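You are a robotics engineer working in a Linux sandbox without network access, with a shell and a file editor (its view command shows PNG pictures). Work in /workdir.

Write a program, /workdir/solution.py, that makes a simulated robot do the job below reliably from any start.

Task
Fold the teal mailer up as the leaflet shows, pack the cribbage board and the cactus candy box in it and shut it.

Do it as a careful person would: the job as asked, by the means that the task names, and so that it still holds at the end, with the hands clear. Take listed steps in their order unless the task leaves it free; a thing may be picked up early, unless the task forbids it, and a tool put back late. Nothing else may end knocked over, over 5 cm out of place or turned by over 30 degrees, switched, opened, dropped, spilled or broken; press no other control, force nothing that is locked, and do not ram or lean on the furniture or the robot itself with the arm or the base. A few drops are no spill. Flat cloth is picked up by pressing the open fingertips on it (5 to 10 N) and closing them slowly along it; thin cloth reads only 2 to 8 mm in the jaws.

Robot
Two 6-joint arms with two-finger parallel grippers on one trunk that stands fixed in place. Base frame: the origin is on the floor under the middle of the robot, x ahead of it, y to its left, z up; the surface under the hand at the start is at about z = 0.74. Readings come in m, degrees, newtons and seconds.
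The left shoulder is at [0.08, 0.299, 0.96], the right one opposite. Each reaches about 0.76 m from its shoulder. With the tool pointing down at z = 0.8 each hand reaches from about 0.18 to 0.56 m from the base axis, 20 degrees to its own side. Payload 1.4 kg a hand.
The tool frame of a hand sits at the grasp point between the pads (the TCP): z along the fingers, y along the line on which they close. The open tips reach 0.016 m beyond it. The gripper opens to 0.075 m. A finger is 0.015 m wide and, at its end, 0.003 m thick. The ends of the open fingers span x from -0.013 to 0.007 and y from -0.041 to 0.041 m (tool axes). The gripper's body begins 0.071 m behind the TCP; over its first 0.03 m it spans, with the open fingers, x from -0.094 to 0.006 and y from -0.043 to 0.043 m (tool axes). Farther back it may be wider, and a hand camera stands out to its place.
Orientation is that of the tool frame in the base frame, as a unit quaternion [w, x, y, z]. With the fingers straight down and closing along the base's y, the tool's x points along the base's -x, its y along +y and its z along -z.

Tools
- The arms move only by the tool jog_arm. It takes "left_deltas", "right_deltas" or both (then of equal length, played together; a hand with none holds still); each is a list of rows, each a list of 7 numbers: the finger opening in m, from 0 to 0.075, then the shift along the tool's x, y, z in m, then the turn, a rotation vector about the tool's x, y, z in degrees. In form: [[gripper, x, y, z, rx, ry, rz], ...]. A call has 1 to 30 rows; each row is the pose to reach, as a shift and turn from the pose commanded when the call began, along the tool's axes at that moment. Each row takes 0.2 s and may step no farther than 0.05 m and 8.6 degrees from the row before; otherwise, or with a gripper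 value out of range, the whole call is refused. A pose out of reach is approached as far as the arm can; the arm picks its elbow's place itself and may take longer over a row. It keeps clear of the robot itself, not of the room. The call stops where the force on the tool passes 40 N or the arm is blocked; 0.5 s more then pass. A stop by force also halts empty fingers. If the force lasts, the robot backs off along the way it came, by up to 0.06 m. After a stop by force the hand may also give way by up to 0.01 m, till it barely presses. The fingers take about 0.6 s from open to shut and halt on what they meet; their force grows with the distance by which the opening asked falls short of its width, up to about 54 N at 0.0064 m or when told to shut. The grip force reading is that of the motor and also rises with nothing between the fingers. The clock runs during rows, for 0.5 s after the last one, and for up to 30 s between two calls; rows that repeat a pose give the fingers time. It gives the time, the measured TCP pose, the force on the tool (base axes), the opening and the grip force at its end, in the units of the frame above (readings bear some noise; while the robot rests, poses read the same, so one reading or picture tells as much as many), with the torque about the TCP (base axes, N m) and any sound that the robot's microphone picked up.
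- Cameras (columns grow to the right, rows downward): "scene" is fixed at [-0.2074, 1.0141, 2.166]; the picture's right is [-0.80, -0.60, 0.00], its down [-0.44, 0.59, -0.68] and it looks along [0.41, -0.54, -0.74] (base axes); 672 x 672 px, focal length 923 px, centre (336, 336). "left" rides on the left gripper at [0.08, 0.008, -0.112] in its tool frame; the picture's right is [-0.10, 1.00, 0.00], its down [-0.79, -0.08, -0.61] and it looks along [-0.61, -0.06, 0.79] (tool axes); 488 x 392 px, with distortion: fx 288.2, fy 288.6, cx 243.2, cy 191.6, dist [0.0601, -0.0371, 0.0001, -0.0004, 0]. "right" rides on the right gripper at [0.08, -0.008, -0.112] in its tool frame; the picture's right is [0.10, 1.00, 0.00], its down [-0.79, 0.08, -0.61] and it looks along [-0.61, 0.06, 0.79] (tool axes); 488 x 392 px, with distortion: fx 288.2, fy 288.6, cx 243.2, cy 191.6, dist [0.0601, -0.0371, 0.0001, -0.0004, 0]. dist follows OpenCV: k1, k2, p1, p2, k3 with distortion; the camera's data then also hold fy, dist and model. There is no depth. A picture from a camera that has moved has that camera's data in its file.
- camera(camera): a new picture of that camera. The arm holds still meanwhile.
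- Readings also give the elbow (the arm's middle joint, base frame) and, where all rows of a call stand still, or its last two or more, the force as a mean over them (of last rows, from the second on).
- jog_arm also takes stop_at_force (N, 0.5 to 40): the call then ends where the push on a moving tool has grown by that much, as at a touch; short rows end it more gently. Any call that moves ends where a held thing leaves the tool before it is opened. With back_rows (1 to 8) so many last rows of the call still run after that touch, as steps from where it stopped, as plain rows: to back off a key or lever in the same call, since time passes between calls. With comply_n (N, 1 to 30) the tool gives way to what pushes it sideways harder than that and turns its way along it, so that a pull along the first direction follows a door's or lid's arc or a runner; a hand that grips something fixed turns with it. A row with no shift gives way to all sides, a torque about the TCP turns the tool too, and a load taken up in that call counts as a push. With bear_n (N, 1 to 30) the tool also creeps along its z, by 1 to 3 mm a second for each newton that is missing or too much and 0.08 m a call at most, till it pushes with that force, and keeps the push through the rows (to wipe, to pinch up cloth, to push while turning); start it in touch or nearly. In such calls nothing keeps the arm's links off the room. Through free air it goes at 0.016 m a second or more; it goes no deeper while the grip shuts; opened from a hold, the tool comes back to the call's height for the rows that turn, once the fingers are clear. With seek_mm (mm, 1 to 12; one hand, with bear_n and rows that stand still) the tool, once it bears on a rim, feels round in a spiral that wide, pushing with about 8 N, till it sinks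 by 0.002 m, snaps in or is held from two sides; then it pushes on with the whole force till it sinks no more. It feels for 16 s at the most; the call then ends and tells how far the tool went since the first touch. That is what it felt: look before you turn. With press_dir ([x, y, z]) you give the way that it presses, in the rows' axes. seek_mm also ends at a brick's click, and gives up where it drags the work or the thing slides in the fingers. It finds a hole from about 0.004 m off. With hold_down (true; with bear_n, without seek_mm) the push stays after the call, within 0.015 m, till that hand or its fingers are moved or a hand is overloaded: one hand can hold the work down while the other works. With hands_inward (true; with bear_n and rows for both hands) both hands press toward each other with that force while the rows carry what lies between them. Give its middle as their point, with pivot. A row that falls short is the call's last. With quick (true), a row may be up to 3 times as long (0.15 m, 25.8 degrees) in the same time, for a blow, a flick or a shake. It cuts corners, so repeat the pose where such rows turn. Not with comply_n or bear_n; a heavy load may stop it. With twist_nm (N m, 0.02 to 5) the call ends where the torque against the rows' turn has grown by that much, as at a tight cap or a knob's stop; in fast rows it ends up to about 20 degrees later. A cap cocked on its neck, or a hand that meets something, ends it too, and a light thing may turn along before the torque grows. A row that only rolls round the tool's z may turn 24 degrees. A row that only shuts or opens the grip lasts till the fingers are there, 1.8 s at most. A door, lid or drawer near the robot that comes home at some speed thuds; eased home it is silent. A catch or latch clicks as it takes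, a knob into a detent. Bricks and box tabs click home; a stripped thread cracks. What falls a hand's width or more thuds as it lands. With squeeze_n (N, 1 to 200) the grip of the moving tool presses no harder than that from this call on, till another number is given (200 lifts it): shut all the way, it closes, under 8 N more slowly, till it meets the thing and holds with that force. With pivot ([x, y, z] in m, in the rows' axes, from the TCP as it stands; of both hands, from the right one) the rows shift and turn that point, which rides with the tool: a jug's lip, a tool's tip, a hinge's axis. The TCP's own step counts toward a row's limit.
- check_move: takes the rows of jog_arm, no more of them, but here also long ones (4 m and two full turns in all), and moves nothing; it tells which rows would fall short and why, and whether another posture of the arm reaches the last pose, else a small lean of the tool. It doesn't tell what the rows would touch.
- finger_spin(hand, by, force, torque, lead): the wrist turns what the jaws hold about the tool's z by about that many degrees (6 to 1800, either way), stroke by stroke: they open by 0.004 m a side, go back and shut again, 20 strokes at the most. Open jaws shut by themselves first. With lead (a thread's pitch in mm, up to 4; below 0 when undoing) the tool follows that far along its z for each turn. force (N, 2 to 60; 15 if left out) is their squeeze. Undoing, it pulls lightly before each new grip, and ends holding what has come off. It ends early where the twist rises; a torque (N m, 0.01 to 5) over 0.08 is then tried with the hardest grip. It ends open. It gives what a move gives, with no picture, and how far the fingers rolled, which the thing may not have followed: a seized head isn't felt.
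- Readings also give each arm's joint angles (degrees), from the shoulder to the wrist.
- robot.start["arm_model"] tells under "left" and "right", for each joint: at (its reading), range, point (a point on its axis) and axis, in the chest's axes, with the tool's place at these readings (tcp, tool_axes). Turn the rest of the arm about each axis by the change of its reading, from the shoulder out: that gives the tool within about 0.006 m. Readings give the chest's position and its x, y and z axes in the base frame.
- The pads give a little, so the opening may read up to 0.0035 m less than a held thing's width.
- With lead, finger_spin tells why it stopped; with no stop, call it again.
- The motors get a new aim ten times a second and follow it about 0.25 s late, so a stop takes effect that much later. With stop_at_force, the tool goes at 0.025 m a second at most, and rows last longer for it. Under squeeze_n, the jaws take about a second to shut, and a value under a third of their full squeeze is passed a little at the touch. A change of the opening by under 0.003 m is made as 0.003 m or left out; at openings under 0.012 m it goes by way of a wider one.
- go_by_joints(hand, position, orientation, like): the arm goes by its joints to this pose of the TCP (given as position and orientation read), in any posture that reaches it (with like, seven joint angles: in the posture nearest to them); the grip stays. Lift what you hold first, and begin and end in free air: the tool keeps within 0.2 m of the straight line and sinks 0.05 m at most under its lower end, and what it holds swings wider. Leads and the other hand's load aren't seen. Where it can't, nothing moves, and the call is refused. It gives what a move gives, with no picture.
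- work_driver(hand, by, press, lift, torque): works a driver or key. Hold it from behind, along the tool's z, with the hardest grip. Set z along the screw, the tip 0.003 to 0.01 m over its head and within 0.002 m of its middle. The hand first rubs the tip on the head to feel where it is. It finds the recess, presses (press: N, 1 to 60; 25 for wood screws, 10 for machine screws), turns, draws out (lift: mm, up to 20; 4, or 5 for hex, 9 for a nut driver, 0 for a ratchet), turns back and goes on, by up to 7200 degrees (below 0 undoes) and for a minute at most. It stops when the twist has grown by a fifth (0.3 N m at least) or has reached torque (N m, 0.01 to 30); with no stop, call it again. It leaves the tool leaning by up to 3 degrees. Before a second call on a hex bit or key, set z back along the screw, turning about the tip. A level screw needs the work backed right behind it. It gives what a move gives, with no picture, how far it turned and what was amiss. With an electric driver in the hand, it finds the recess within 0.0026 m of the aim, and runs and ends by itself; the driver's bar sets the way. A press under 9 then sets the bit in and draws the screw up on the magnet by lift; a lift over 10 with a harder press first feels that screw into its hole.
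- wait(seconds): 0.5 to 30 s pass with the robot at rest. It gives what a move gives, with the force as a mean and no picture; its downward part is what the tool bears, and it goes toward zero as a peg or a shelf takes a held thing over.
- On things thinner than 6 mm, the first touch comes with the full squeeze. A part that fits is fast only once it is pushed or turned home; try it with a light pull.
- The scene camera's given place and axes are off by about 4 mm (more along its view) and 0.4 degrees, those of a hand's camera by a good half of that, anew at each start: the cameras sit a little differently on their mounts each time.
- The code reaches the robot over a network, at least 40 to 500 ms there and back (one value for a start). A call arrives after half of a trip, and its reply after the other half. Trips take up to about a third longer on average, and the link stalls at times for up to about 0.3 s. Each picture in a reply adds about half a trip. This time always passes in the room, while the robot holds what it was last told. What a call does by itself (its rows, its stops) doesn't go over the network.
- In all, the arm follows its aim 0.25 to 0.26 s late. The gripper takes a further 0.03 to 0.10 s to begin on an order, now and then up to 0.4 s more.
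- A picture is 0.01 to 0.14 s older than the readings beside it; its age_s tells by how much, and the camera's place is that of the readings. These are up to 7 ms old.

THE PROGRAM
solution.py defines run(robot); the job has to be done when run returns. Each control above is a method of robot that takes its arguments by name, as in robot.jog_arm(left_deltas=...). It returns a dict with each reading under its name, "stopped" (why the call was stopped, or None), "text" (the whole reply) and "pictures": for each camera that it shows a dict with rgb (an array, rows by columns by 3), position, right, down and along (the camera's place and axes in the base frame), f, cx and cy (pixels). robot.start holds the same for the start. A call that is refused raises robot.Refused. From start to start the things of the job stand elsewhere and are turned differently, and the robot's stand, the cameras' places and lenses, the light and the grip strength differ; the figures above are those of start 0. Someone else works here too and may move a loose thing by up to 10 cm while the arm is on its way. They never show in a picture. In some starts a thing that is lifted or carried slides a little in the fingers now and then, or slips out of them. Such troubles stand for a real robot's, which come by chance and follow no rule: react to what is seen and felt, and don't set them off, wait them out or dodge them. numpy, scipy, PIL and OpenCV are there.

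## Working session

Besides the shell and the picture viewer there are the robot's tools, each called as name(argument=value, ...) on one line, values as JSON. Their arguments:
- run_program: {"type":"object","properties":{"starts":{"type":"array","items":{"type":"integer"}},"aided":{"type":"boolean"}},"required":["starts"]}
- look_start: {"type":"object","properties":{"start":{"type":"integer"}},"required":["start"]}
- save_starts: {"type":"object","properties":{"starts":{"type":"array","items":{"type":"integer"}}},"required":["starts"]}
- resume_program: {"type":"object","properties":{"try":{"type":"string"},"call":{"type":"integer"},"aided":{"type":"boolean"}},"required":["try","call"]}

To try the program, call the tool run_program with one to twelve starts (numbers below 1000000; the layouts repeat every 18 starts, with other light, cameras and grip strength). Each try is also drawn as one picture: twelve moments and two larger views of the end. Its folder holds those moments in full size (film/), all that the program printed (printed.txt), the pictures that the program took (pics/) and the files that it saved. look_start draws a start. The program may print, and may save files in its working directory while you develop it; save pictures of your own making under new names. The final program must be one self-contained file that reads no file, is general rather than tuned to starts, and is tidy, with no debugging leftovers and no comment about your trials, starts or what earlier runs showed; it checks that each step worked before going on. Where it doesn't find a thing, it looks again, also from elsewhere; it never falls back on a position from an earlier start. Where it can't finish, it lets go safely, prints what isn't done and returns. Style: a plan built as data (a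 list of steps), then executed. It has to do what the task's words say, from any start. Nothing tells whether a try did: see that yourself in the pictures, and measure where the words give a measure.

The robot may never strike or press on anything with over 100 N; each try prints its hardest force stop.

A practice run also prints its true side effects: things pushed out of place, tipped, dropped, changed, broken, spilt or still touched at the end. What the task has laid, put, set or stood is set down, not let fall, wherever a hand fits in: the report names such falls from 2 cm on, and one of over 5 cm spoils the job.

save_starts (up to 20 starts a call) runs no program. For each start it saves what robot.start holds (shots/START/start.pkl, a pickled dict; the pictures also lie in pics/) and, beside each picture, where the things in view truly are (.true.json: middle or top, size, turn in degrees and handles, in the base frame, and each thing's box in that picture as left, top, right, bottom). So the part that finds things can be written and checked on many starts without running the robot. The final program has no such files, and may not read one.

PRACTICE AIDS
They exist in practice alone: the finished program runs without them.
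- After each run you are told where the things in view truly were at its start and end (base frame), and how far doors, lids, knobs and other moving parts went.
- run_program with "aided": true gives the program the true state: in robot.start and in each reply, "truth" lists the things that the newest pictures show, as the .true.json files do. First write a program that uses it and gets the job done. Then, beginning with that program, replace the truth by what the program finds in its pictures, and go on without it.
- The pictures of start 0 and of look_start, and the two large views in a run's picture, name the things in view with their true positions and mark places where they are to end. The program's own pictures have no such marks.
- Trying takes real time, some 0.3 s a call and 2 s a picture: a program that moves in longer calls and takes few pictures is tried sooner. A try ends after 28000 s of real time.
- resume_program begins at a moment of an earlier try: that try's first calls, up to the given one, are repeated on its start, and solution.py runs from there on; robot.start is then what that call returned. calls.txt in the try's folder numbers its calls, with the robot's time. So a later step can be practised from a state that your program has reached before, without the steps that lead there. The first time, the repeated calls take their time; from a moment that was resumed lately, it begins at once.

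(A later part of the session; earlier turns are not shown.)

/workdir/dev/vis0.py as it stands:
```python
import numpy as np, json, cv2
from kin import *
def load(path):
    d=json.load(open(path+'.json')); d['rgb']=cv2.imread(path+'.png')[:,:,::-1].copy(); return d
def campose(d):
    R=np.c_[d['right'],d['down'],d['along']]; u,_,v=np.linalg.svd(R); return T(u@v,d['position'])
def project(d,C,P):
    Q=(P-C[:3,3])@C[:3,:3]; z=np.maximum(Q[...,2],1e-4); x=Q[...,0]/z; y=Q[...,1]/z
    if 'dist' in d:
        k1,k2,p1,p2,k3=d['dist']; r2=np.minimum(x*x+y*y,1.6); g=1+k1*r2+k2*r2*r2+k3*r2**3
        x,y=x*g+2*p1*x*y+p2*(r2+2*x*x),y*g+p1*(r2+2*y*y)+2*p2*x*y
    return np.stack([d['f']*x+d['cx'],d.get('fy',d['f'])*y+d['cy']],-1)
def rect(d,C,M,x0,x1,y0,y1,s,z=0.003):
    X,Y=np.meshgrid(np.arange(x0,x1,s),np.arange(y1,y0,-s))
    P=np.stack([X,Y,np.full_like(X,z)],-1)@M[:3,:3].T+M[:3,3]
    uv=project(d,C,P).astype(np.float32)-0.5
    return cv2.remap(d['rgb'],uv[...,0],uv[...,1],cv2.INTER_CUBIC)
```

View /workdir/pics/a.png

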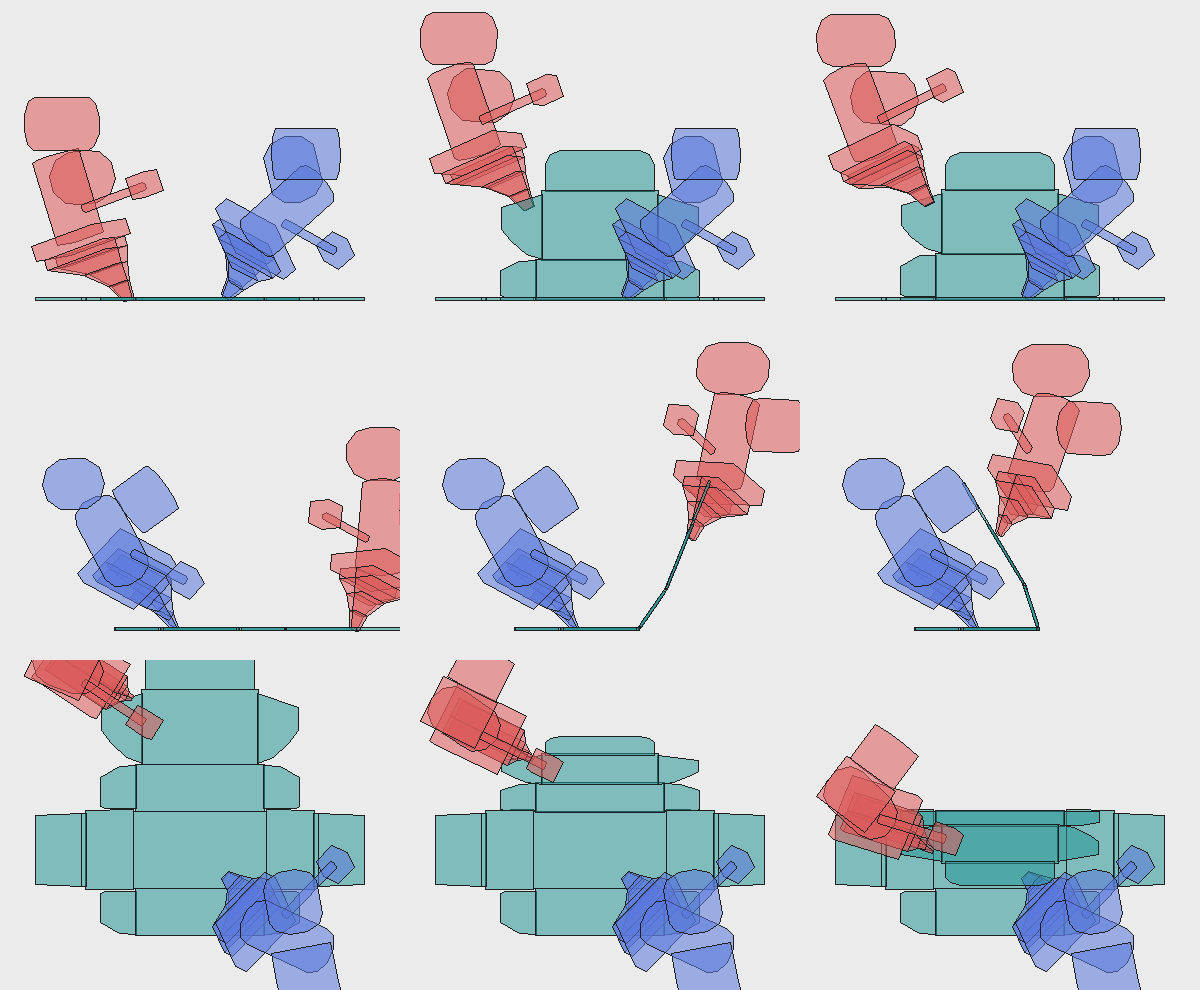

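```bash
cd /workdir; ls; ls dev runs ck 2>/dev/null
```

```text
ck
dev
pics
runs
shots
solution.py
start0
ck:
a.pkl

dev:
__pycache__
bot2.py
bot3.py
card.py
est.py
hand.py
kin.py
lib.py
mont.py
plan.py
tips.py
vis0.py

runs:
002_start0
003_start0
004_start11
005_start11
006_start14
007_start11
008_start11
009_start11
010_start11
011_start11
012_start11
013_start11
014_start11
```

```bash
cd /workdir; cat dev/kin.py dev/lib.py dev/card.py dev/bot3.py
```

```text
import numpy as np
from scipy.spatial.transform import Rotation as Rot
def rv(v): 
    v=np.asarray(v,float); a=np.linalg.norm(v)
    if a<1e-12: return np.eye(3)
    k=v/a; K=np.array([[0,-k[2],k[1]],[k[2],0,-k[0]],[-k[1],k[0],0]])
    return np.eye(3)+np.sin(a)*K+(1-np.cos(a))*K@K
def logR(R): return Rot.from_matrix(R).as_rotvec()
def Rx(d): return rv([np.radians(d),0,0])
def Ry(d): return rv([0,np.radians(d),0])
def Rz(d): return rv([0,0,np.radians(d)])
def T(R=None,p=(0,0,0)):
    M=np.eye(4)
    if R is not None: M[:3,:3]=R
    M[:3,3]=p; return M
def inv(M): return T(M[:3,:3].T,-M[:3,:3].T@M[:3,3])
def q2R(q): return Rot.from_quat([q[1],q[2],q[3],q[0]]).as_matrix()
def R2q(R):
    q=Rot.from_matrix(R).as_quat(); return [float(q[3]),float(q[0]),float(q[1]),float(q[2])]
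DOWN=np.diag([-1.,1,-1])
def tool(z,x):
    z=np.array(z,float); z/=np.linalg.norm(z); x=np.array(x,float); x-=z*(x@z); x/=np.linalg.norm(x)
    return np.c_[x,np.cross(z,x),z]
IDX=[0,1,3,4,5,6]
class Arm:
    def __init__(s,start,hand):
        m=start['arm_model'][hand]; c=np.array(start['chest position'])
        s.q0=np.radians(np.array(m['at'])[IDX]); s.lim=np.radians(np.array(m['range'])[IDX])
        s.pt=np.array(m['point'])[IDX]+c; a=np.array(m['axis'])[IDX]; s.ax=a/np.linalg.norm(a,axis=1)[:,None]
        R=np.array(m['tool_axes']).T; u,_,v=np.linalg.svd(R)
        s.T0=T(u@v,np.array(m['tcp'])+c)
    def fk(s,q,full=False):
        M=np.eye(4); P=[];A=[]
        for i in range(6):
            P.append(M[:3,:3]@s.pt[i]+M[:3,3]); A.append(M[:3,:3]@s.ax[i])
            R=rv(s.ax[i]*(q[i]-s.q0[i])); M=M@T(R,s.pt[i]-R@s.pt[i])
        M=M@s.T0
        if not full: return M
        P=np.array(P);A=np.array(A)
        J=np.r_[np.cross(A,M[:3,3]-P).T,A.T]
        return M,J,P
    def ik(s,G,q=None,n=60,margin=0):
        if q is None: q=s.seed(G)
        q=np.array(q,float); W=np.array([1,1,1,.2,.2,.2])
        lo=s.lim[:,0]+np.radians(margin);hi=s.lim[:,1]-np.radians(margin)
        for i in range(n):
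            M,J,_=s.fk(q,True)
            e=np.r_[G[:3,3]-M[:3,3],logR(G[:3,:3]@M[:3,:3].T)]*W
            if np.linalg.norm(e)<1e-5: break
            J=J*W[:,None]
            d=np.linalg.solve(J.T@J+1e-5*np.eye(6),J.T@e)
            d*=min(1,0.4/np.abs(d).max())
            q=np.clip(q+d,lo,hi)
        return q,np.linalg.norm(e)
    def seed(s,G):
        w=G[:3,3]-0.17*G[:3,2]-s.pt[0]; a=np.arctan2(w[1],w[0])*s.ax[0][2]
        return np.r_[a,np.radians([35,90,50,90,0])]
import numpy as np, json, pickle
from kin import *
np.set_printoptions(precision=4,suppress=True,linewidth=200)
H=('left','right')
def reading(r,h): return T(q2R(r[h+'_orientation']),r[h+'_position'])
def interp(A,B,t):
    return T(rv(logR(B[:3,:3]@A[:3,:3].T)*t)@A[:3,:3],A[:3,3]*(1-t)+B[:3,3]*t)
def dist(A,B): return np.linalg.norm(A[:3,3]-B[:3,3]),np.degrees(np.linalg.norm(logR(B[:3,:3]@A[:3,:3].T)))
class Bot:
    def __init__(s,robot):
        s.r=robot; s.last=robot.start
        s.cmd={h:reading(s.last,h) for h in H}; s.grip={h:0.075 for h in H}
        s.arm={h:Arm(pickle.load(open('/workdir/shots/0/start.pkl','rb')),h) for h in H}
        s.truth={}; s.log=[]
    def rec(s,kind,**k):
        s.log.append(dict(kind=kind,cmd={h:s.cmd[h].copy() for h in H},r={a:b for a,b in s.last.items() if a not in('pictures','text','arm_model')},**k))
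    def save(s): pickle.dump(s.log,open('log.pkl','wb'))
    def pose(s,h): return reading(s.last,h)
    def q(s,h): return np.radians(np.array(s.last[h+'_joint angles'])[IDX])
    def move(s,left=None,right=None,gl=None,gr=None,v=0.03,w=6,hold=0,**kw):
        way={h:([p] if isinstance(p,np.ndarray) else list(p)) for h,p in (('left',left),('right',right)) if p is not None}
        for h,g in (('left',gl),('right',gr)):
            if g is not None:
                s.grip[h]=g; way.setdefault(h,[s.cmd[h]])
        n=max(len(p) for p in way.values())
        for h in way: way[h]=[s.cmd[h]]+way[h]+[way[h][-1]]*(n-len(way[h]))
        rows={h:[] for h in way}
        for i in range(n):
            k=max(1,int(np.ceil(max(max(d[0]/v,d[1]/w) for d in (dist(way[h][i],way[h][i+1]) for h in way))-1e-6)))
            for h in way: rows[h]+=[interp(way[h][i],way[h][i+1],(j+1)/k) for j in range(k)]
        for h in way: rows[h]+=[rows[h][-1]]*hold
        N=len(rows[h])
        for a in range(0,N,30):
            args={}
            for h in way:
                Ci=inv(s.cmd[h]); out=[]
                for P in rows[h][a:a+30]:
                    D=Ci@P; out.append([float(s.grip[h]),*map(float,D[:3,3]),*map(float,np.degrees(logR(D[:3,:3])))])
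                args[h+'_deltas']=out
            r=s.r.jog_arm(**args,**kw); s.last=r
            for h in way: s.cmd[h]=rows[h][a:a+30][-1]
            extra={k:x for k,x in r.items() if not k.startswith(('left_','right_','chest')) and k not in('text','time','truth','pictures','stopped') and 'joints allow' not in k and 'stops so far' not in k}
            if extra: print('   !',extra)
            if r['stopped'] or any('out of reach' in k for k in r):
                print('   stopped:',r['stopped'])
                for h in way: s.cmd[h]=s.pose(h)
                s.rec('stop'); break
            s.rec('move')
        return r
    def goj(s,h,G):
        q,e=s.arm[h].ik(G)
        like=np.degrees(np.insert(q,2,0)).tolist()
        s.last=s.r.go_by_joints(hand=h,position=G[:3,3].tolist(),orientation=R2q(G[:3,:3]),like=like); s.cmd[h]=G
        return s.last
    def cam(s,c):
        r=s.r.camera(camera=c)
        for t in r.get('truth',[]): s.truth[t['name'].replace('teal mailer ','')]=t
        s.rec('cam',cam=c,pic=r['pictures'][c]); return r['pictures'][c]
    def show(s,tag,hs=H):
        for h in hs:
            P=s.pose(h); C=s.cmd[h]
            Mi=inv(getattr(s,'M',np.eye(4))); tip=lambda A:(Mi@A@[0,0,.016,1])[:3]*1000
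            print(tag,h[0],'tip',tip(P).round(1),'err',(tip(P)-tip(C)).round(1),'F',(Mi[:3,:3]@s.last[h+'_wrist_force']).round(1),'gap',s.last[h+'_finger_gap'])
    def tr(s):
        T_={t['name'].replace('teal mailer ',''):t for t in s.last.get('truth',[])}
        s.truth.update(T_)
        m=T_.get('teal mailer',{})
        print('   T',m.get('centre'),m.get('yaw'),m.get('tilt'),' '.join(f"{''.join(w[0] for w in n.split())}={t['now']:.0f}" for n,t in sorted(T_.items()) if 'now' in t and abs(t['now'])>0.7))
import numpy as np, cv2
from kin import *
from vis0 import project, campose, load
from scipy.ndimage import map_coordinates
TH=0.003
def sym(half): return half+[(-x,y) for x,y in half[::-1]]
def symy(half): return half+[(x,-y) for x,y in half[::-1]]
def build(outl):
    P={}
    def add(n,par,piv,ax,poly): P[n]=dict(parent=par,piv=np.array([*piv,1.5])/1000,ax=np.array([*ax,0.]),poly=np.array(poly,float)/1000)
    add('base',None,(0,0),(1,0),sym([(88.3,-51.5),(88.3,51.5)]))
    add('fw','base',(0,-51.5),(-1,0),outl['fw'])
    add('bw','base',(0,51.5),(1,0),outl['bw'])
    add('l','bw',(0,114.6),(1,0),outl['l'])
    add('tf','l',(0,214),(1,0),outl['tf'])
    for s,c in((1,'r'),(-1,'l')):
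        m=lambda poly,t=1:[(s*x,t*y) for x,y in poly][::s*t]
        add(c+'fe','fw',(s*85,0),(0,-s),m(outl['ear'],-1))
        add(c+'be','bw',(s*85,0),(0,-s),m(outl['ear']))
        add(c+'ow','base',(s*88.3,0),(0,-s),m(outl['ow']))
        add(c+'wt',c+'ow',(s*151.3,0),(0,-s),m(outl['wt']))
        add(c+'iw',c+'wt',(s*158.1,0),(0,-s),m(outl['iw']))
        add(c+'lw','l',(s*77.3,0),(0,-s),m(outl['lw']))
    return P
OUT=dict(fw=sym([(85.5,-114.6),(85.5,-51.5)]),bw=sym([(85.5,51.5),(85.5,114.6)]),l=sym([(78.1,114.6),(78.1,214.2)]),
 tf=sym([(72.6,214),(72.5,252),(66.4,265.4),(53,271.6)]),
 ear=[(85,55),(128,55),(132.4,58.5),(132.4,96.8),(107,111.4),(85,112.4)],
 ow=symy([(88.3,-53.3),(152.3,-53.1)]),wt=symy([(151.3,-48.8),(158.1,-48.8)]),iw=symy([(158.1,-48.8),(219.5,-45.9)]),
 lw=[(77.3,115.6),(97.9,123.3),(118.5,141.5),(131.2,159.8),(131,189.4),(77.3,208.2)])
PAN=build(OUT)
def frames(ang,PAN=None):
    PAN=PAN or globals()['PAN']
    F={}
    for n,p in PAN.items():
        if p['parent'] is None: F[n]=np.eye(4); continue
        R=rv(p['ax']*np.radians(ang.get(n,0.))); F[n]=F[p['parent']]@T(R,p['piv']-R@p['piv'])
    return F
def inside(poly,q,m=0):
    e=np.roll(poly,-1,0)-poly; n=np.c_[e[:,1],-e[:,0]]; n/=np.linalg.norm(n,axis=1)[:,None]
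    return (q@n.T-(poly*n).sum(1)<m).all(-1)
def flat_edges(PAN,step=0.004):
    pts=[];nr=[];own=[]
    for n,p in PAN.items():
        poly=p['poly']
        for k,(a,b) in enumerate(zip(poly,np.roll(poly,-1,0))):
            L=np.linalg.norm(b-a); t=(b-a)/L; nn=np.array([t[1],-t[0]]); N=max(1,int(L/step))
            for j in range(N):
                q=a+t*L*(j+.5)/N
                if any(inside(o['poly'],q+nn*0.005) for o in PAN.values()): continue
                if n=='fw' and abs(q[0])<.014: continue
                if n[1:]=='iw' and abs(q[1])<.011: continue
                pts.append(q);nr.append(nn);own.append((n,k))
    return np.array(pts),np.array(nr),own
def teal(rgb):
    f=rgb.astype(np.float32); return (f[...,1]+f[...,2])/2-f[...,0]
def fit_flat(d,C,M,ranges=(25,15,8,4,3,2),show=False,PAN=PAN):
    """C: camera pose in base; returns camera pose in mailer frame"""
    pts,nr,own=flat_edges(PAN); P=np.c_[pts,np.full(len(pts),TH)]; N=np.c_[nr,np.zeros(len(nr))]
    X0=inv(M)@C; X=X0.copy(); f=d['rgb'].astype(np.float32); te=teal(d['rgb']); val=f.max(2); h,w=te.shape
    rel=te/(val+10)
    for rg in ranges:
        uv=project(d,X,P); tg=project(d,X,P+np.cross([0,0,1],N)*1e-3)-uv; n=np.c_[tg[:,1],-tg[:,0]]; n/=np.linalg.norm(n,axis=1)[:,None]+1e-12
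        n*=np.sign(((project(d,X,P+N*1e-3)-uv)*n).sum(1))[:,None]
        s=np.arange(-rg-3,rg+3.1,.5); S=uv[:,None]+n[:,None]*s[None,:,None]-.5
        samp=lambda im:map_coordinates(im,[S[...,1],S[...,0]],order=1,cval=np.nan)
        r=samp(rel); g=samp(np.maximum(te,0))
        sc=g[:,:-4]-g[:,4:]; sc=sc[:,4:-4]
        ok=(r[:,:-12]>.2)&(r[:,12:]<.1)
        sc=np.nan_to_num(sc); j=np.where(ok,sc,0).argmax(1); i=np.arange(len(j)); good=ok[i,j]&(j>0)&(j<sc.shape[1]-1)
        good&=((P-X[:3,3])@X[:3,2]>0.03)
        out=np.nanmin(np.stack([r[i,np.minimum(j+k,r.shape[1]-1)] for k in (12,14,16,18,20,24)]),0); good&=out<-.12
        j=np.clip(j,1,sc.shape[1]-2); a,b,c=sc[i,j-1],sc[i,j],sc[i,j+1]
        off=s[j+6]+.5*np.clip(.5*(a-c)/np.minimum(a-2*b+c,-1e-6),-1,1)
        tgt=uv+n*(off[:,None]+.3)
        for it in range(4):
            res=lambda Y:((project(d,Y,P[good])-tgt[good])*n[good]).sum(1)
            e=res(X); up=lambda v:X@T(rv(v[3:]),v[:3])
            J=np.array([(res(up(np.eye(6)[k]*1e-5))-e)/1e-5 for k in range(6)]).T
            W=1/(1+(e/max(rg/4,.5))**2)
            D=inv(X0)@X; x=np.r_[D[:3,3],logR(D[:3,:3])]; Pr=np.diag(1/np.array([.015]*3+[.06]*3)**2)
            X=up(-np.linalg.solve(J.T@(J*W[:,None])+Pr,J.T@(W*e)+Pr@x))
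    e=res(X)
    return X,dict(n=int(good.sum()),rms=float(np.sqrt(np.median(e**2))),tgt=tgt,good=good,own=own,P=P,N=N)
def backproj(d,X,uv,z=TH):
    K=np.array([[d['f'],0,d['cx']],[0,d.get('fy',d['f']),d['cy']],[0,0,1]])
    q=cv2.undistortPoints(np.array(uv,float).reshape(-1,1,2),K,np.array(d.get('dist',np.zeros(5)),float)).reshape(-1,2)
    r=np.c_[q,np.ones(len(q))]@X[:3,:3].T
    return X[:3,3]+r*((z-X[2,3])/r[:,2])[:,None]
NOM={'fw':(0,-82.7),'bw':(0,83.4),'l':(0,164.6),'tf':(0,242.1),'rfe':(107.55,-81.5),'rbe':(107.55,81.6),'row':(120,0),'rwt':(154.9,0),'riw':(188.8,0),'rlw':(100.3,164.2)}
for _k in list(NOM):
    if _k[0]=='r': NOM['l'+_k[1:]]=(-NOM[_k][0],NOM[_k][1])
def short(n): return ''.join(w[0] for w in n.replace('teal mailer ','').split())
def truthM(tr):
    """true pose of the flat blank from the parts' centres"""
    A=[];B=[]
    for t in tr:
        if t['name']=='teal mailer': A.append((0,0));B.append(t['centre'][:2]);y=t['yaw']
        elif 'now' in t and abs(t['now'])<2: A.append(NOM[short(t['name'])]);B.append(t['centre'][:2])
    A=np.array(A)/1000;B=np.array(B); a=(A-A.mean(0))@[1,1j];b=(B-B.mean(0))@[1,1j]
    th=np.degrees(np.angle((b*a.conj()).sum())) if len(A)>2 else y
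    R=Rz(th); return T(R,[*(B.mean(0)-R[:2,:2]@A.mean(0)),0.74])
from lib import *
from est import *
from card import truthM, short
import warnings, os, glob; warnings.simplefilter('ignore')
KJ=np.array([80,80,80,5,5,5.]); DB=np.radians([.2,.6,.6,.5,.5,.4])
def fmt(v,k=1): return '['+' '.join(f'{a:.{k}f}' for a in v)+']'
class Bot3(Bot):
    def __init__(s,robot):
        super().__init__(robot); s.w=World(s.arm); w=s.w
        M=truthM(robot.start['truth']); w.x[48:51]=M[:3,3]; w.x[53]=np.arctan2(M[1,0],M[0,0]); s.M0=M
        s.qd={h:s.qr(h) for h in H}; s.des={h:s.tip(h) for h in H}; s.dirn={h:np.zeros(6) for h in H}; s.F={h:np.zeros(3) for h in H}
        s.at={h:np.zeros(3) for h in H}; s.ang={}; s.npic=0; s.seen={}
        for h in H: w.see_tips(h,robot.start['pictures'][h],inv(s.pose(h)@TIP)@campose(robot.start['pictures'][h]))
    def ckpt(s,name):
        d={k:v for k,v in s.__dict__.items() if k not in('r','log','last')}; d['last']={k:v for k,v in s.last.items() if k!='pictures'}
        os.makedirs('/workdir/ck',exist_ok=True); pickle.dump(d,open(f"/workdir/ck/{name}.pkl",'wb')); print('ckpt',name,'t',s.last['time'])
    @classmethod
    def load(c,robot,name):
        s=c.__new__(c); s.__dict__.update(pickle.load(open(f"/workdir/ck/{name}.pkl",'rb'))); s.r=robot; s.log=[]
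        print('resume',name,s.last['time'],robot.start.get('time')); return s
    @property
    def M(s): return s.w.box()
    def qr(s,h): return s.arm[h].ik(s.pose(h),s.q(h))[0]
    def tip(s,h): return s.w.tip(h,s.qr(h))
    def P(s,p,z,x,off=(0,0,0)): return s.M@T(tool(z,x),np.array(p,float)/1000)@T(None,-np.array(off,float)/1000)
    def note(s,tr):
        for t in tr:
            if 'now' in t: s.ang[short(t['name'])]=t['now']
            s.seen[t['name']]=t
    def look(s,h,cheat=True,quiet=False):
        d=s.cam(h); s.note(s.truth.values()); s.truth={}; w=s.w
        if cheat:
            for n,a in s.ang.items():
                if abs(a)>.7 or abs(w.angles()[n])>.7: w.set_angle(n,a,1)
        s.npic+=1; s.log[-1]['ang']=dict(s.ang); s.log[-1]['w']=(w.x.copy(),w.P.copy())
        if h=='scene': return w.fit(h,d,None,campose(d),draw=f'fit{s.npic:03d}.png')
        m=inv(s.pose(h)@TIP)@campose(d); q=s.qr(h)
        if s.last[h+'_finger_gap']>.0745 and len(w.shift[h])<4: w.see_tips(h,d,m)
        w.moved(h,q); A=inv(s.M)@s.tip(h); i=w.fit(h,d,q,w.mount(h,m),draw=f'fit{s.npic:03d}.png'); B=inv(s.M)@s.tip(h)
        if not quiet or not i['ok']: print(f"  look{s.npic} {h[0]} {i['n']}/{i['of']} chi{i['chi']:.0f}",fmt((B-A)[:3,3]*1000),'' if i['ok'] else 'BAD')
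        for k in H: s.des[k]=w.tip(k,s.qd[k])
        return i
    def go(s,left=None,right=None,gl=None,gr=None,Fl=None,Fr=None,v=.03,w=6,hold=1,ff=1.,**kw):
        way={h:([p] if isinstance(p,np.ndarray) else list(p)) for h,p in (('left',left),('right',right)) if p is not None}
        Fn={}
        for h,F in(('left',Fl),('right',Fr)):
            if F is not None: way.setdefault(h,[s.des[h]]); Fn[h]=np.array(F,float).reshape(-1,3)@s.M[:3,:3].T
        if not way: return s.move(gl=gl,gr=gr,hold=hold)
        n=max(len(p) for p in way.values()); Fw={}
        for h in way:
            way[h]=[s.des[h]]+way[h]+[way[h][-1]]*(n-len(way[h])); f=list(Fn.get(h,[s.F[h]])); Fw[h]=[s.F[h]]+f+[f[-1]]*(n-len(f))
        rows={h:[] for h in way}
        for i in range(n):
            k=max(1,int(np.ceil(max(max(d[0]/v,d[1]/w,np.linalg.norm(Fw[h][i+1]-Fw[h][i])/2.5) for h in way for d in [dist(way[h][i],way[h][i+1])])-1e-6)))
            for h in way: rows[h]+=[(interp(way[h][i],way[h][i+1],(j+1)/k),Fw[h][i]+(Fw[h][i+1]-Fw[h][i])*(j+1)/k) for j in range(k)]
        out={}
        for h in way:
            q=s.qd[h]; o=[]; bad=0
            for G,F in rows[h]:
                qn,e=s.w.ik(h,G,q); dq=qn-q; q=qn; bad=max(bad,e)
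                s.dirn[h]=np.clip(s.dirn[h]+dq/np.radians(.15),-1,1)
                Mq,J,_=s.arm[h].fk(q,True); Jt=J[:3]+np.cross(J[3:].T,Mq[:3,:3]@(s.at[h]+[0,0,.016])).T
                o.append(s.arm[h].fk(q+ff*DB*s.dirn[h]+Jt.T@F/KJ))
            if bad>1e-3: print('   IK fails',h,round(bad,3),np.degrees(q).round())
            s.qd[h]=q; s.des[h]=G; s.F[h]=F; out[h]=o
        r=s.move(**out,gl=gl,gr=gr,v=.048,w=8.4,hold=hold,**kw); s.note(r.get('truth',[]))
        if s.log[-1]['kind']=='stop':
            for h in way: s.qd[h]=s.qr(h); s.des[h]=s.tip(h); s.F[h]=np.zeros(3)
        return r
    def show(s,tag,hs=H,off=(0,0,0)):
        Mi=inv(s.M); o=tag; off=np.r_[np.array(off)/1000,1]
        for h in hs:
            p=(Mi@s.tip(h)@off)[:3]*1000; d=(Mi@s.des[h]@off)[:3]*1000
            o+=f" |{h[0]}{fmt(p)} e{fmt(p-d)} F{fmt(Mi[:3,:3]@s.last[h+'_wrist_force'])}"
        T_={short(t['name']):t for t in s.last.get('truth',[])}
        m=T_.get('tm')
        if m:
            d=(inv(s.M0)@[*m['centre'],1])[:3]*1000; y=(m['yaw']-np.degrees(np.arctan2(s.M0[1,0],s.M0[0,0]))+270)%360-180 if 0 else (m['yaw']-np.degrees(np.arctan2(s.M0[1,0],s.M0[0,0]))+180)%360-180
            if np.abs(d[:2]).max()>1.5 or abs(y)>1 or m['tilt']: o+=f" |M{fmt(d,0)} {y:.0f} t{m['tilt']}"
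        o+=' '+' '.join(f"{n}={t['now']:.0f}" for n,t in sorted(T_.items()) if abs(t.get('now',0))>.7)
        print(o)
```

```bash
cd /workdir; cat dev/est.py; cat dev/vis0.py
```

```text
import numpy as np, cv2
from scipy.ndimage import map_coordinates
from kin import *
from vis0 import campose, project
from card import PAN, frames, inside, TH
from tips import find_tip
H=('left','right'); TIP=T(None,[0,0,.016]); rad=np.radians
NAMES=list(PAN); HINGES=NAMES[1:]
ANC=np.zeros((len(NAMES),len(HINGES)),bool)
for _i,_n in enumerate(NAMES):
    while _n!='base': ANC[_i,HINGES.index(_n)]=True; _n=PAN[_n]['parent']
def se3(v): return T(rv(v[3:]),v[:3])
def dlog(A,B):
    D=inv(A)@B; return np.r_[D[:3,3],logR(D[:3,:3])]
def cut_edges(step=.004):
    out=[]
    def run(i,a,b,test=True):
        a=np.array(a);b=np.array(b); L=np.linalg.norm(b-a); t=(b-a)/L; nn=np.array([t[1],-t[0]]); N=max(1,round(L/step))
        for j in range(N):
            q=a+t*L*(j+.5)/N; n=NAMES[i]
            if test:
                if any(inside(o['poly'],q+nn*.0012) for o in PAN.values()): continue
                if n=='fw' and abs(q[0])<.012: continue
                if n[1:]=='iw' and abs(q[1])<.011: continue
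            out.append([i,*q,*nn])
    for i,n in enumerate(NAMES):
        poly=PAN[n]['poly']
        for a,b in zip(poly,np.roll(poly,-1,0)): run(i,a,b)
    for s in(1,-1):
        c=np.array([(79.2,-11),(79.2,11),(84,11),(84,-11)])[::s]*[s,1]/1000
        for a,b in zip(c,np.roll(c,-1,0)): run(0,a,b,False)
    arc=[(.01*np.cos(a),-.1146+.01*np.sin(a)) for a in rad(np.linspace(160,20,7))]
    for a,b in zip(arc,arc[1:]): run(1,a,b,False)
    o=np.array(out); return o[:,0].astype(int),o[:,1:3],o[:,3:5]
E_OWN,E_P,E_N=cut_edges()
TIP_PIX={'left':((166,162),(322,149)),'right':((166,149),(322,162))}
def rays(d,uv):
    K=np.array([[d['f'],0,d['cx']],[0,d.get('fy',d['f']),d['cy']],[0,0,1]])
    q=cv2.undistortPoints(np.array(uv,float).reshape(-1,1,2),K,np.array(d.get('dist',np.zeros(5)),float)).reshape(-1,2)
    return np.c_[q,np.ones(len(q))]
class World:
    BOX=slice(48,54); ANG=slice(54,70); SC=slice(70,76)
    LOC=np.r_[[.001]*3,rad([.2]*3)]
    def __init__(s,arms):
        s.arm=arms; s.x=np.zeros(76)
        a=np.r_[rad([1.5,2,2,3,3,3]),[.003]*3,rad([.4,.4,1]),[.012]*3,rad([.3,.7,.3]),s.LOC]
        s.P=np.diag(np.r_[a,a,.005,.005,.002,rad([.1,.1,1]),rad([.2]*16),[.003,.003,.006],rad([.3]*3)]**2)
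        s.qlast={h:None for h in H}; s.shift={h:[] for h in H}
    def sl(s,h): k=24*H.index(h); return slice(k,k+24)
    def tip(s,h,q,x=None):
        c=(s.x if x is None else x)[s.sl(h)]; a=s.arm[h]
        F=a.fk(q+c[:6]); F[:3,3]-=a.pt[0]; F=se3(c[12:18])@F; F[:3,3]+=a.pt[0]
        return F@se3(c[6:12]+c[18:])@TIP
    def ik(s,h,G,q):
        a=s.arm[h]
        for i in range(3): q,e=a.ik(a.fk(q)@inv(s.tip(h,q))@G,q)
        return q,e
    def box(s,x=None):
        b=(s.x if x is None else x)[s.BOX]; return T(rv([0,0,b[5]])@rv([b[3],b[4],0]),b[:3])
    def angles(s,x=None): return dict(zip(HINGES,np.degrees((s.x if x is None else x)[s.ANG])))
    def reset(s,i,val,sd):
        s.P[i,:]=0; s.P[:,i]=0; s.P[i,i]=sd**2; s.x[i]=val
    def set_angle(s,n,a,sd): s.reset(54+HINGES.index(n),rad(a),rad(sd))
    def loosen(s,mm,deg,tilt=0):
        for i,v in((48,mm/1e3),(49,mm/1e3),(53,rad(deg))): s.P[i,i]+=v*v
    def moved(s,h,q):
        if s.qlast[h] is not None:
            r=.98*np.exp(-np.linalg.norm(q-s.qlast[h])/rad(60)); k=s.sl(h).start; i=slice(k+18,k+24)
            s.x[i]*=r; s.P[i,:]*=r; s.P[:,i]*=r; s.P[i,i]+=np.diag(s.LOC**2*(1-r*r))
        s.qlast[h]=q
    def see_tips(s,h,d,mount):
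        uv=[find_tip(d['rgb'],g,0) for g in TIP_PIX[h]]
        if any(u is None for u in uv): return
        r=rays(d,uv)@mount[:3,:3].T; r/=r[:,2:]; k=.0775/np.linalg.norm(r[0]-r[1])
        s.shift[h].append(np.array([.0063,.0007,.0126-.016])-(mount[:3,3]+k*r.mean(0)))
    def mount(s,h,m):
        m=m.copy()
        if s.shift[h]: m[:3,3]+=np.median(s.shift[h],0)
        return m
    def camera(s,c,q,m,x):
        return m@se3(x[s.SC]) if c=='scene' else s.tip(c,q,x)@m
    def camera_jac(s,c,q,m,x):
        C=s.camera(c,q,m,x); J=np.zeros((6,len(x))); sl=s.SC if c=='scene' else s.sl(c)
        for i in range(sl.start,sl.stop):
            y=x.copy(); y[i]+=1e-5; D=inv(C)@s.camera(c,q,m,y); J[:,i]=np.r_[D[:3,3],D[2,1],D[0,2],D[1,0]]/1e-5
        return C,J
    def edges(s,d,C,Jc,x):
        B=s.box(x); Fd=frames(s.angles(x)); F=np.array([B@Fd[n] for n in NAMES])
        cam=np.einsum('kji,kj->ki',F[:,:3,:3],C[:3,3]-F[:,:3,3])
        R=F[E_OWN,:3,:3]; z=np.where(cam[E_OWN,2]>TH/2,TH,0)
        P=np.einsum('kij,kj->ki',R,np.c_[E_P,z])+F[E_OWN,:3,3]; N=np.einsum('kij,kj->ki',R[:,:,:2],E_N); Tg=np.cross(R[:,:,2],N)
        view=P-C[:3,3]; ok=(view@C[:3,2]>.03)&(np.abs((view*R[:,:,2]).sum(1))>.2*np.linalg.norm(view,axis=1))
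        for k,n in enumerate(NAMES):
            L=(P+N*.0003-F[k,:3,3])@F[k,:3,:3]
            for zz in(0,TH):
                t=(zz-cam[k,2])/(L[:,2]-cam[k,2]+1e-12); hit=cam[k,:2]+t[:,None]*(L[:,:2]-cam[k,:2])
                ok&=~((t>0)&((1-t)*np.linalg.norm(view,axis=1)>.002)&(E_OWN!=k)&inside(PAN[n]['poly'],hit,.001))
        uv=project(d,C,P); G=np.stack([(project(d,C,P+v)-uv)/1e-5 for v in np.eye(3)*1e-5],-1)
        tg=np.einsum('kij,kj->ki',G,Tg); n=np.c_[tg[:,1],-tg[:,0]]; n/=np.linalg.norm(n,axis=1)[:,None]+1e-12
        g=np.einsum('ki,kij->kj',n,G); sg=np.sign((g*N).sum(1))[:,None]; n*=sg; g*=sg
        J=-np.c_[g@C[:3,:3],np.cross(view,g)@C[:3,:3]]@Jc
        J[:,48:51]=g; m=np.cross(P-B[:3,3],g); J[:,51:53]=m@rv([0,0,x[53]])[:,:2]; J[:,53]=m[:,2]
        for j,nm in enumerate(HINGES):
            f=F[j+1]; ax=f[:3,:3]@PAN[nm]['ax']; pv=f[:3,:3]@PAN[nm]['piv']+f[:3,3]
            J[:,54+j]=ANC[E_OWN,j]*(np.cross(P-pv,g)@ax)
        h,w=d['rgb'].shape[:2]; ok&=(uv>3).all(1)&(uv[:,0]<w-3)&(uv[:,1]<h-3)
        return uv,n,J,ok
    def fit(s,c,d,q,m,draw=None):
        f=d['rgb'].astype(np.float32); te=np.maximum((f[...,1]+f[...,2])/2-f[...,0],0); rel=te/(f.max(2)+10)
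        x=s.x.copy(); Pi=np.linalg.inv(s.P); Lp=np.linalg.cholesky(s.P); rng=np.random.default_rng(0); none=dict(n=0,of=0,rms=0,chi=0,ok=False)
        for cap in(45,25,10,4,2.5,2):
            C,Jc=s.camera_jac(c,q,m,x); uv,n,J,ok=s.edges(d,C,Jc,x); uv,n,J=uv[ok],n[ok],J[ok]
            if len(uv)<10: return none
            Jw=J@Lp; sd=np.linalg.norm(Jw,axis=1)
            if cap>10 and 3*sd.max()<cap/2: continue
            rg=np.clip(3.5*sd,2,cap); R=np.ceil(rg.max())+1
            t=np.arange(-R-3,R+3.1,.5); S=uv[:,None]+n[:,None]*t[None,:,None]-.5
            smp=lambda im:map_coordinates(im,[S[...,1],S[...,0]],order=1,cval=np.nan)
            g=smp(te); r=smp(rel); t=t[6:-6]
            sc=np.nan_to_num((g[:,4:-8]-g[:,8:-4])/(np.maximum(g[:,:-12],g[:,2:-10])+10))*(r[:,1:-11]>.2)
            pk=np.zeros_like(sc,bool); pk[:,1:-1]=(sc[:,1:-1]>=sc[:,:-2])&(sc[:,1:-1]>sc[:,2:])
            cand=pk&(sc>.22)&(np.abs(t)<=rg[:,None]+.5)
            j=np.argsort(-sc*cand,1)[:,:3]; i=np.arange(len(j))[:,None]; have=cand[i,j]
            j=np.clip(j,1,len(t)-2); a,b,e=sc[i,j-1],sc[i,j],sc[i,j+1]
            off=np.where(have,t[j]+.5*np.clip(.5*(a-e)/np.minimum(a-2*b+e,-1e-6),-1,1)+.3,1e3)
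            if have[:,0].sum()<10: return none
            dx=np.zeros(len(x)); tol=max(cap/15,.8)
            if cap>=10: dx=s.x-x+Lp@consensus(Jw,off-(J@(s.x-x))[:,None],tol,rng)
            for k in(2,1.4,1):
                res=off-(J@dx)[:,None]; pick=np.abs(res).argmin(1); res=res[i[:,0],pick]; W=1/(1+(res/(k*tol))**2)**2/max(1,tol)**2*(np.abs(res)<20)
                A=Pi+J.T@(J*W[:,None]); dx=np.linalg.solve(A,J.T@(W*off[i[:,0],pick])+Pi@(s.x-x))
            x=x+dx
        inl=np.abs(res)<1
        info=dict(n=int(inl.sum()),of=len(uv),rms=float(np.sqrt(np.median(res[inl]**2))) if inl.any() else 0,chi=float((x-s.x)@Pi@(x-s.x)))
        info['ok']=info['n']>=max(20,.25*len(uv))
        if draw is not None:
            im=cv2.resize(d['rgb'],None,fx=2,fy=2,interpolation=cv2.INTER_CUBIC)
            for p,k in zip(uv,inl): cv2.circle(im,(int(p[0]*2),int(p[1]*2)),1,(255,255,0) if k else (255,0,0),-1)
            cv2.imwrite(draw,im[:,:,::-1])
        if info['ok']: s.x=x; s.P=np.linalg.inv(A); s.P=(s.P+s.P.T)/2
        return info
def consensus(J,off,tol,rng,N=300):
    """the unit-normal unknowns that put most edge points on one of their candidate offsets"""
    U,S,V=np.linalg.svd(J,full_matrices=False); k=int(np.clip((S>2*tol).sum(),1,16)); B=U[:,:k]*S[:k]
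    z=np.zeros((N,k)); P=np.tile(np.eye(k),(N,1,1)); idx=np.nonzero(off[:,0]<500)[0]; a=np.arange(N)
    for step in range(2*k+8):
        i=rng.choice(idx,N); Pb=np.einsum('nij,nj->ni',P,B[i]); var=(Pb*B[i]).sum(1)+tol**2
        r=off[i]-(z*B[i]).sum(1)[:,None]; j=(r**2/var[:,None]/2-rng.gumbel(size=r.shape)).argmin(1); r=r[a,j]
        K=Pb/var[:,None]*(r*r<9*var)[:,None]; z+=K*r[:,None]; P-=K[:,:,None]*Pb[:,None,:]
    res=np.abs(off[idx][None]-(z@B[idx].T)[:,:,None]).min(2)
    return V[:k].T@z[(np.exp(-(res/tol)**2/2).sum(1)-.7*(z*z).sum(1)).argmax()]
import numpy as np, json, cv2
from kin import *
def load(path):
    d=json.load(open(path+'.json')); d['rgb']=cv2.imread(path+'.png')[:,:,::-1].copy(); return d
def campose(d):
    R=np.c_[d['right'],d['down'],d['along']]; u,_,v=np.linalg.svd(R); return T(u@v,d['position'])
def project(d,C,P):
    Q=(P-C[:3,3])@C[:3,:3]; z=np.maximum(Q[...,2],1e-4); x=Q[...,0]/z; y=Q[...,1]/z
    if 'dist' in d:
        k1,k2,p1,p2,k3=d['dist']; r2=np.minimum(x*x+y*y,1.6); g=1+k1*r2+k2*r2*r2+k3*r2**3
        x,y=x*g+2*p1*x*y+p2*(r2+2*x*x),y*g+p1*(r2+2*y*y)+2*p2*x*y
    return np.stack([d['f']*x+d['cx'],d.get('fy',d['f'])*y+d['cy']],-1)
def rect(d,C,M,x0,x1,y0,y1,s,z=0.003):
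    X,Y=np.meshgrid(np.arange(x0,x1,s),np.arange(y1,y0,-s))
    P=np.stack([X,Y,np.full_like(X,z)],-1)@M[:3,:3].T+M[:3,3]
    uv=project(d,C,P).astype(np.float32)-0.5
    return cv2.remap(d['rgb'],uv[...,0],uv[...,1],cv2.INTER_CUBIC)
```

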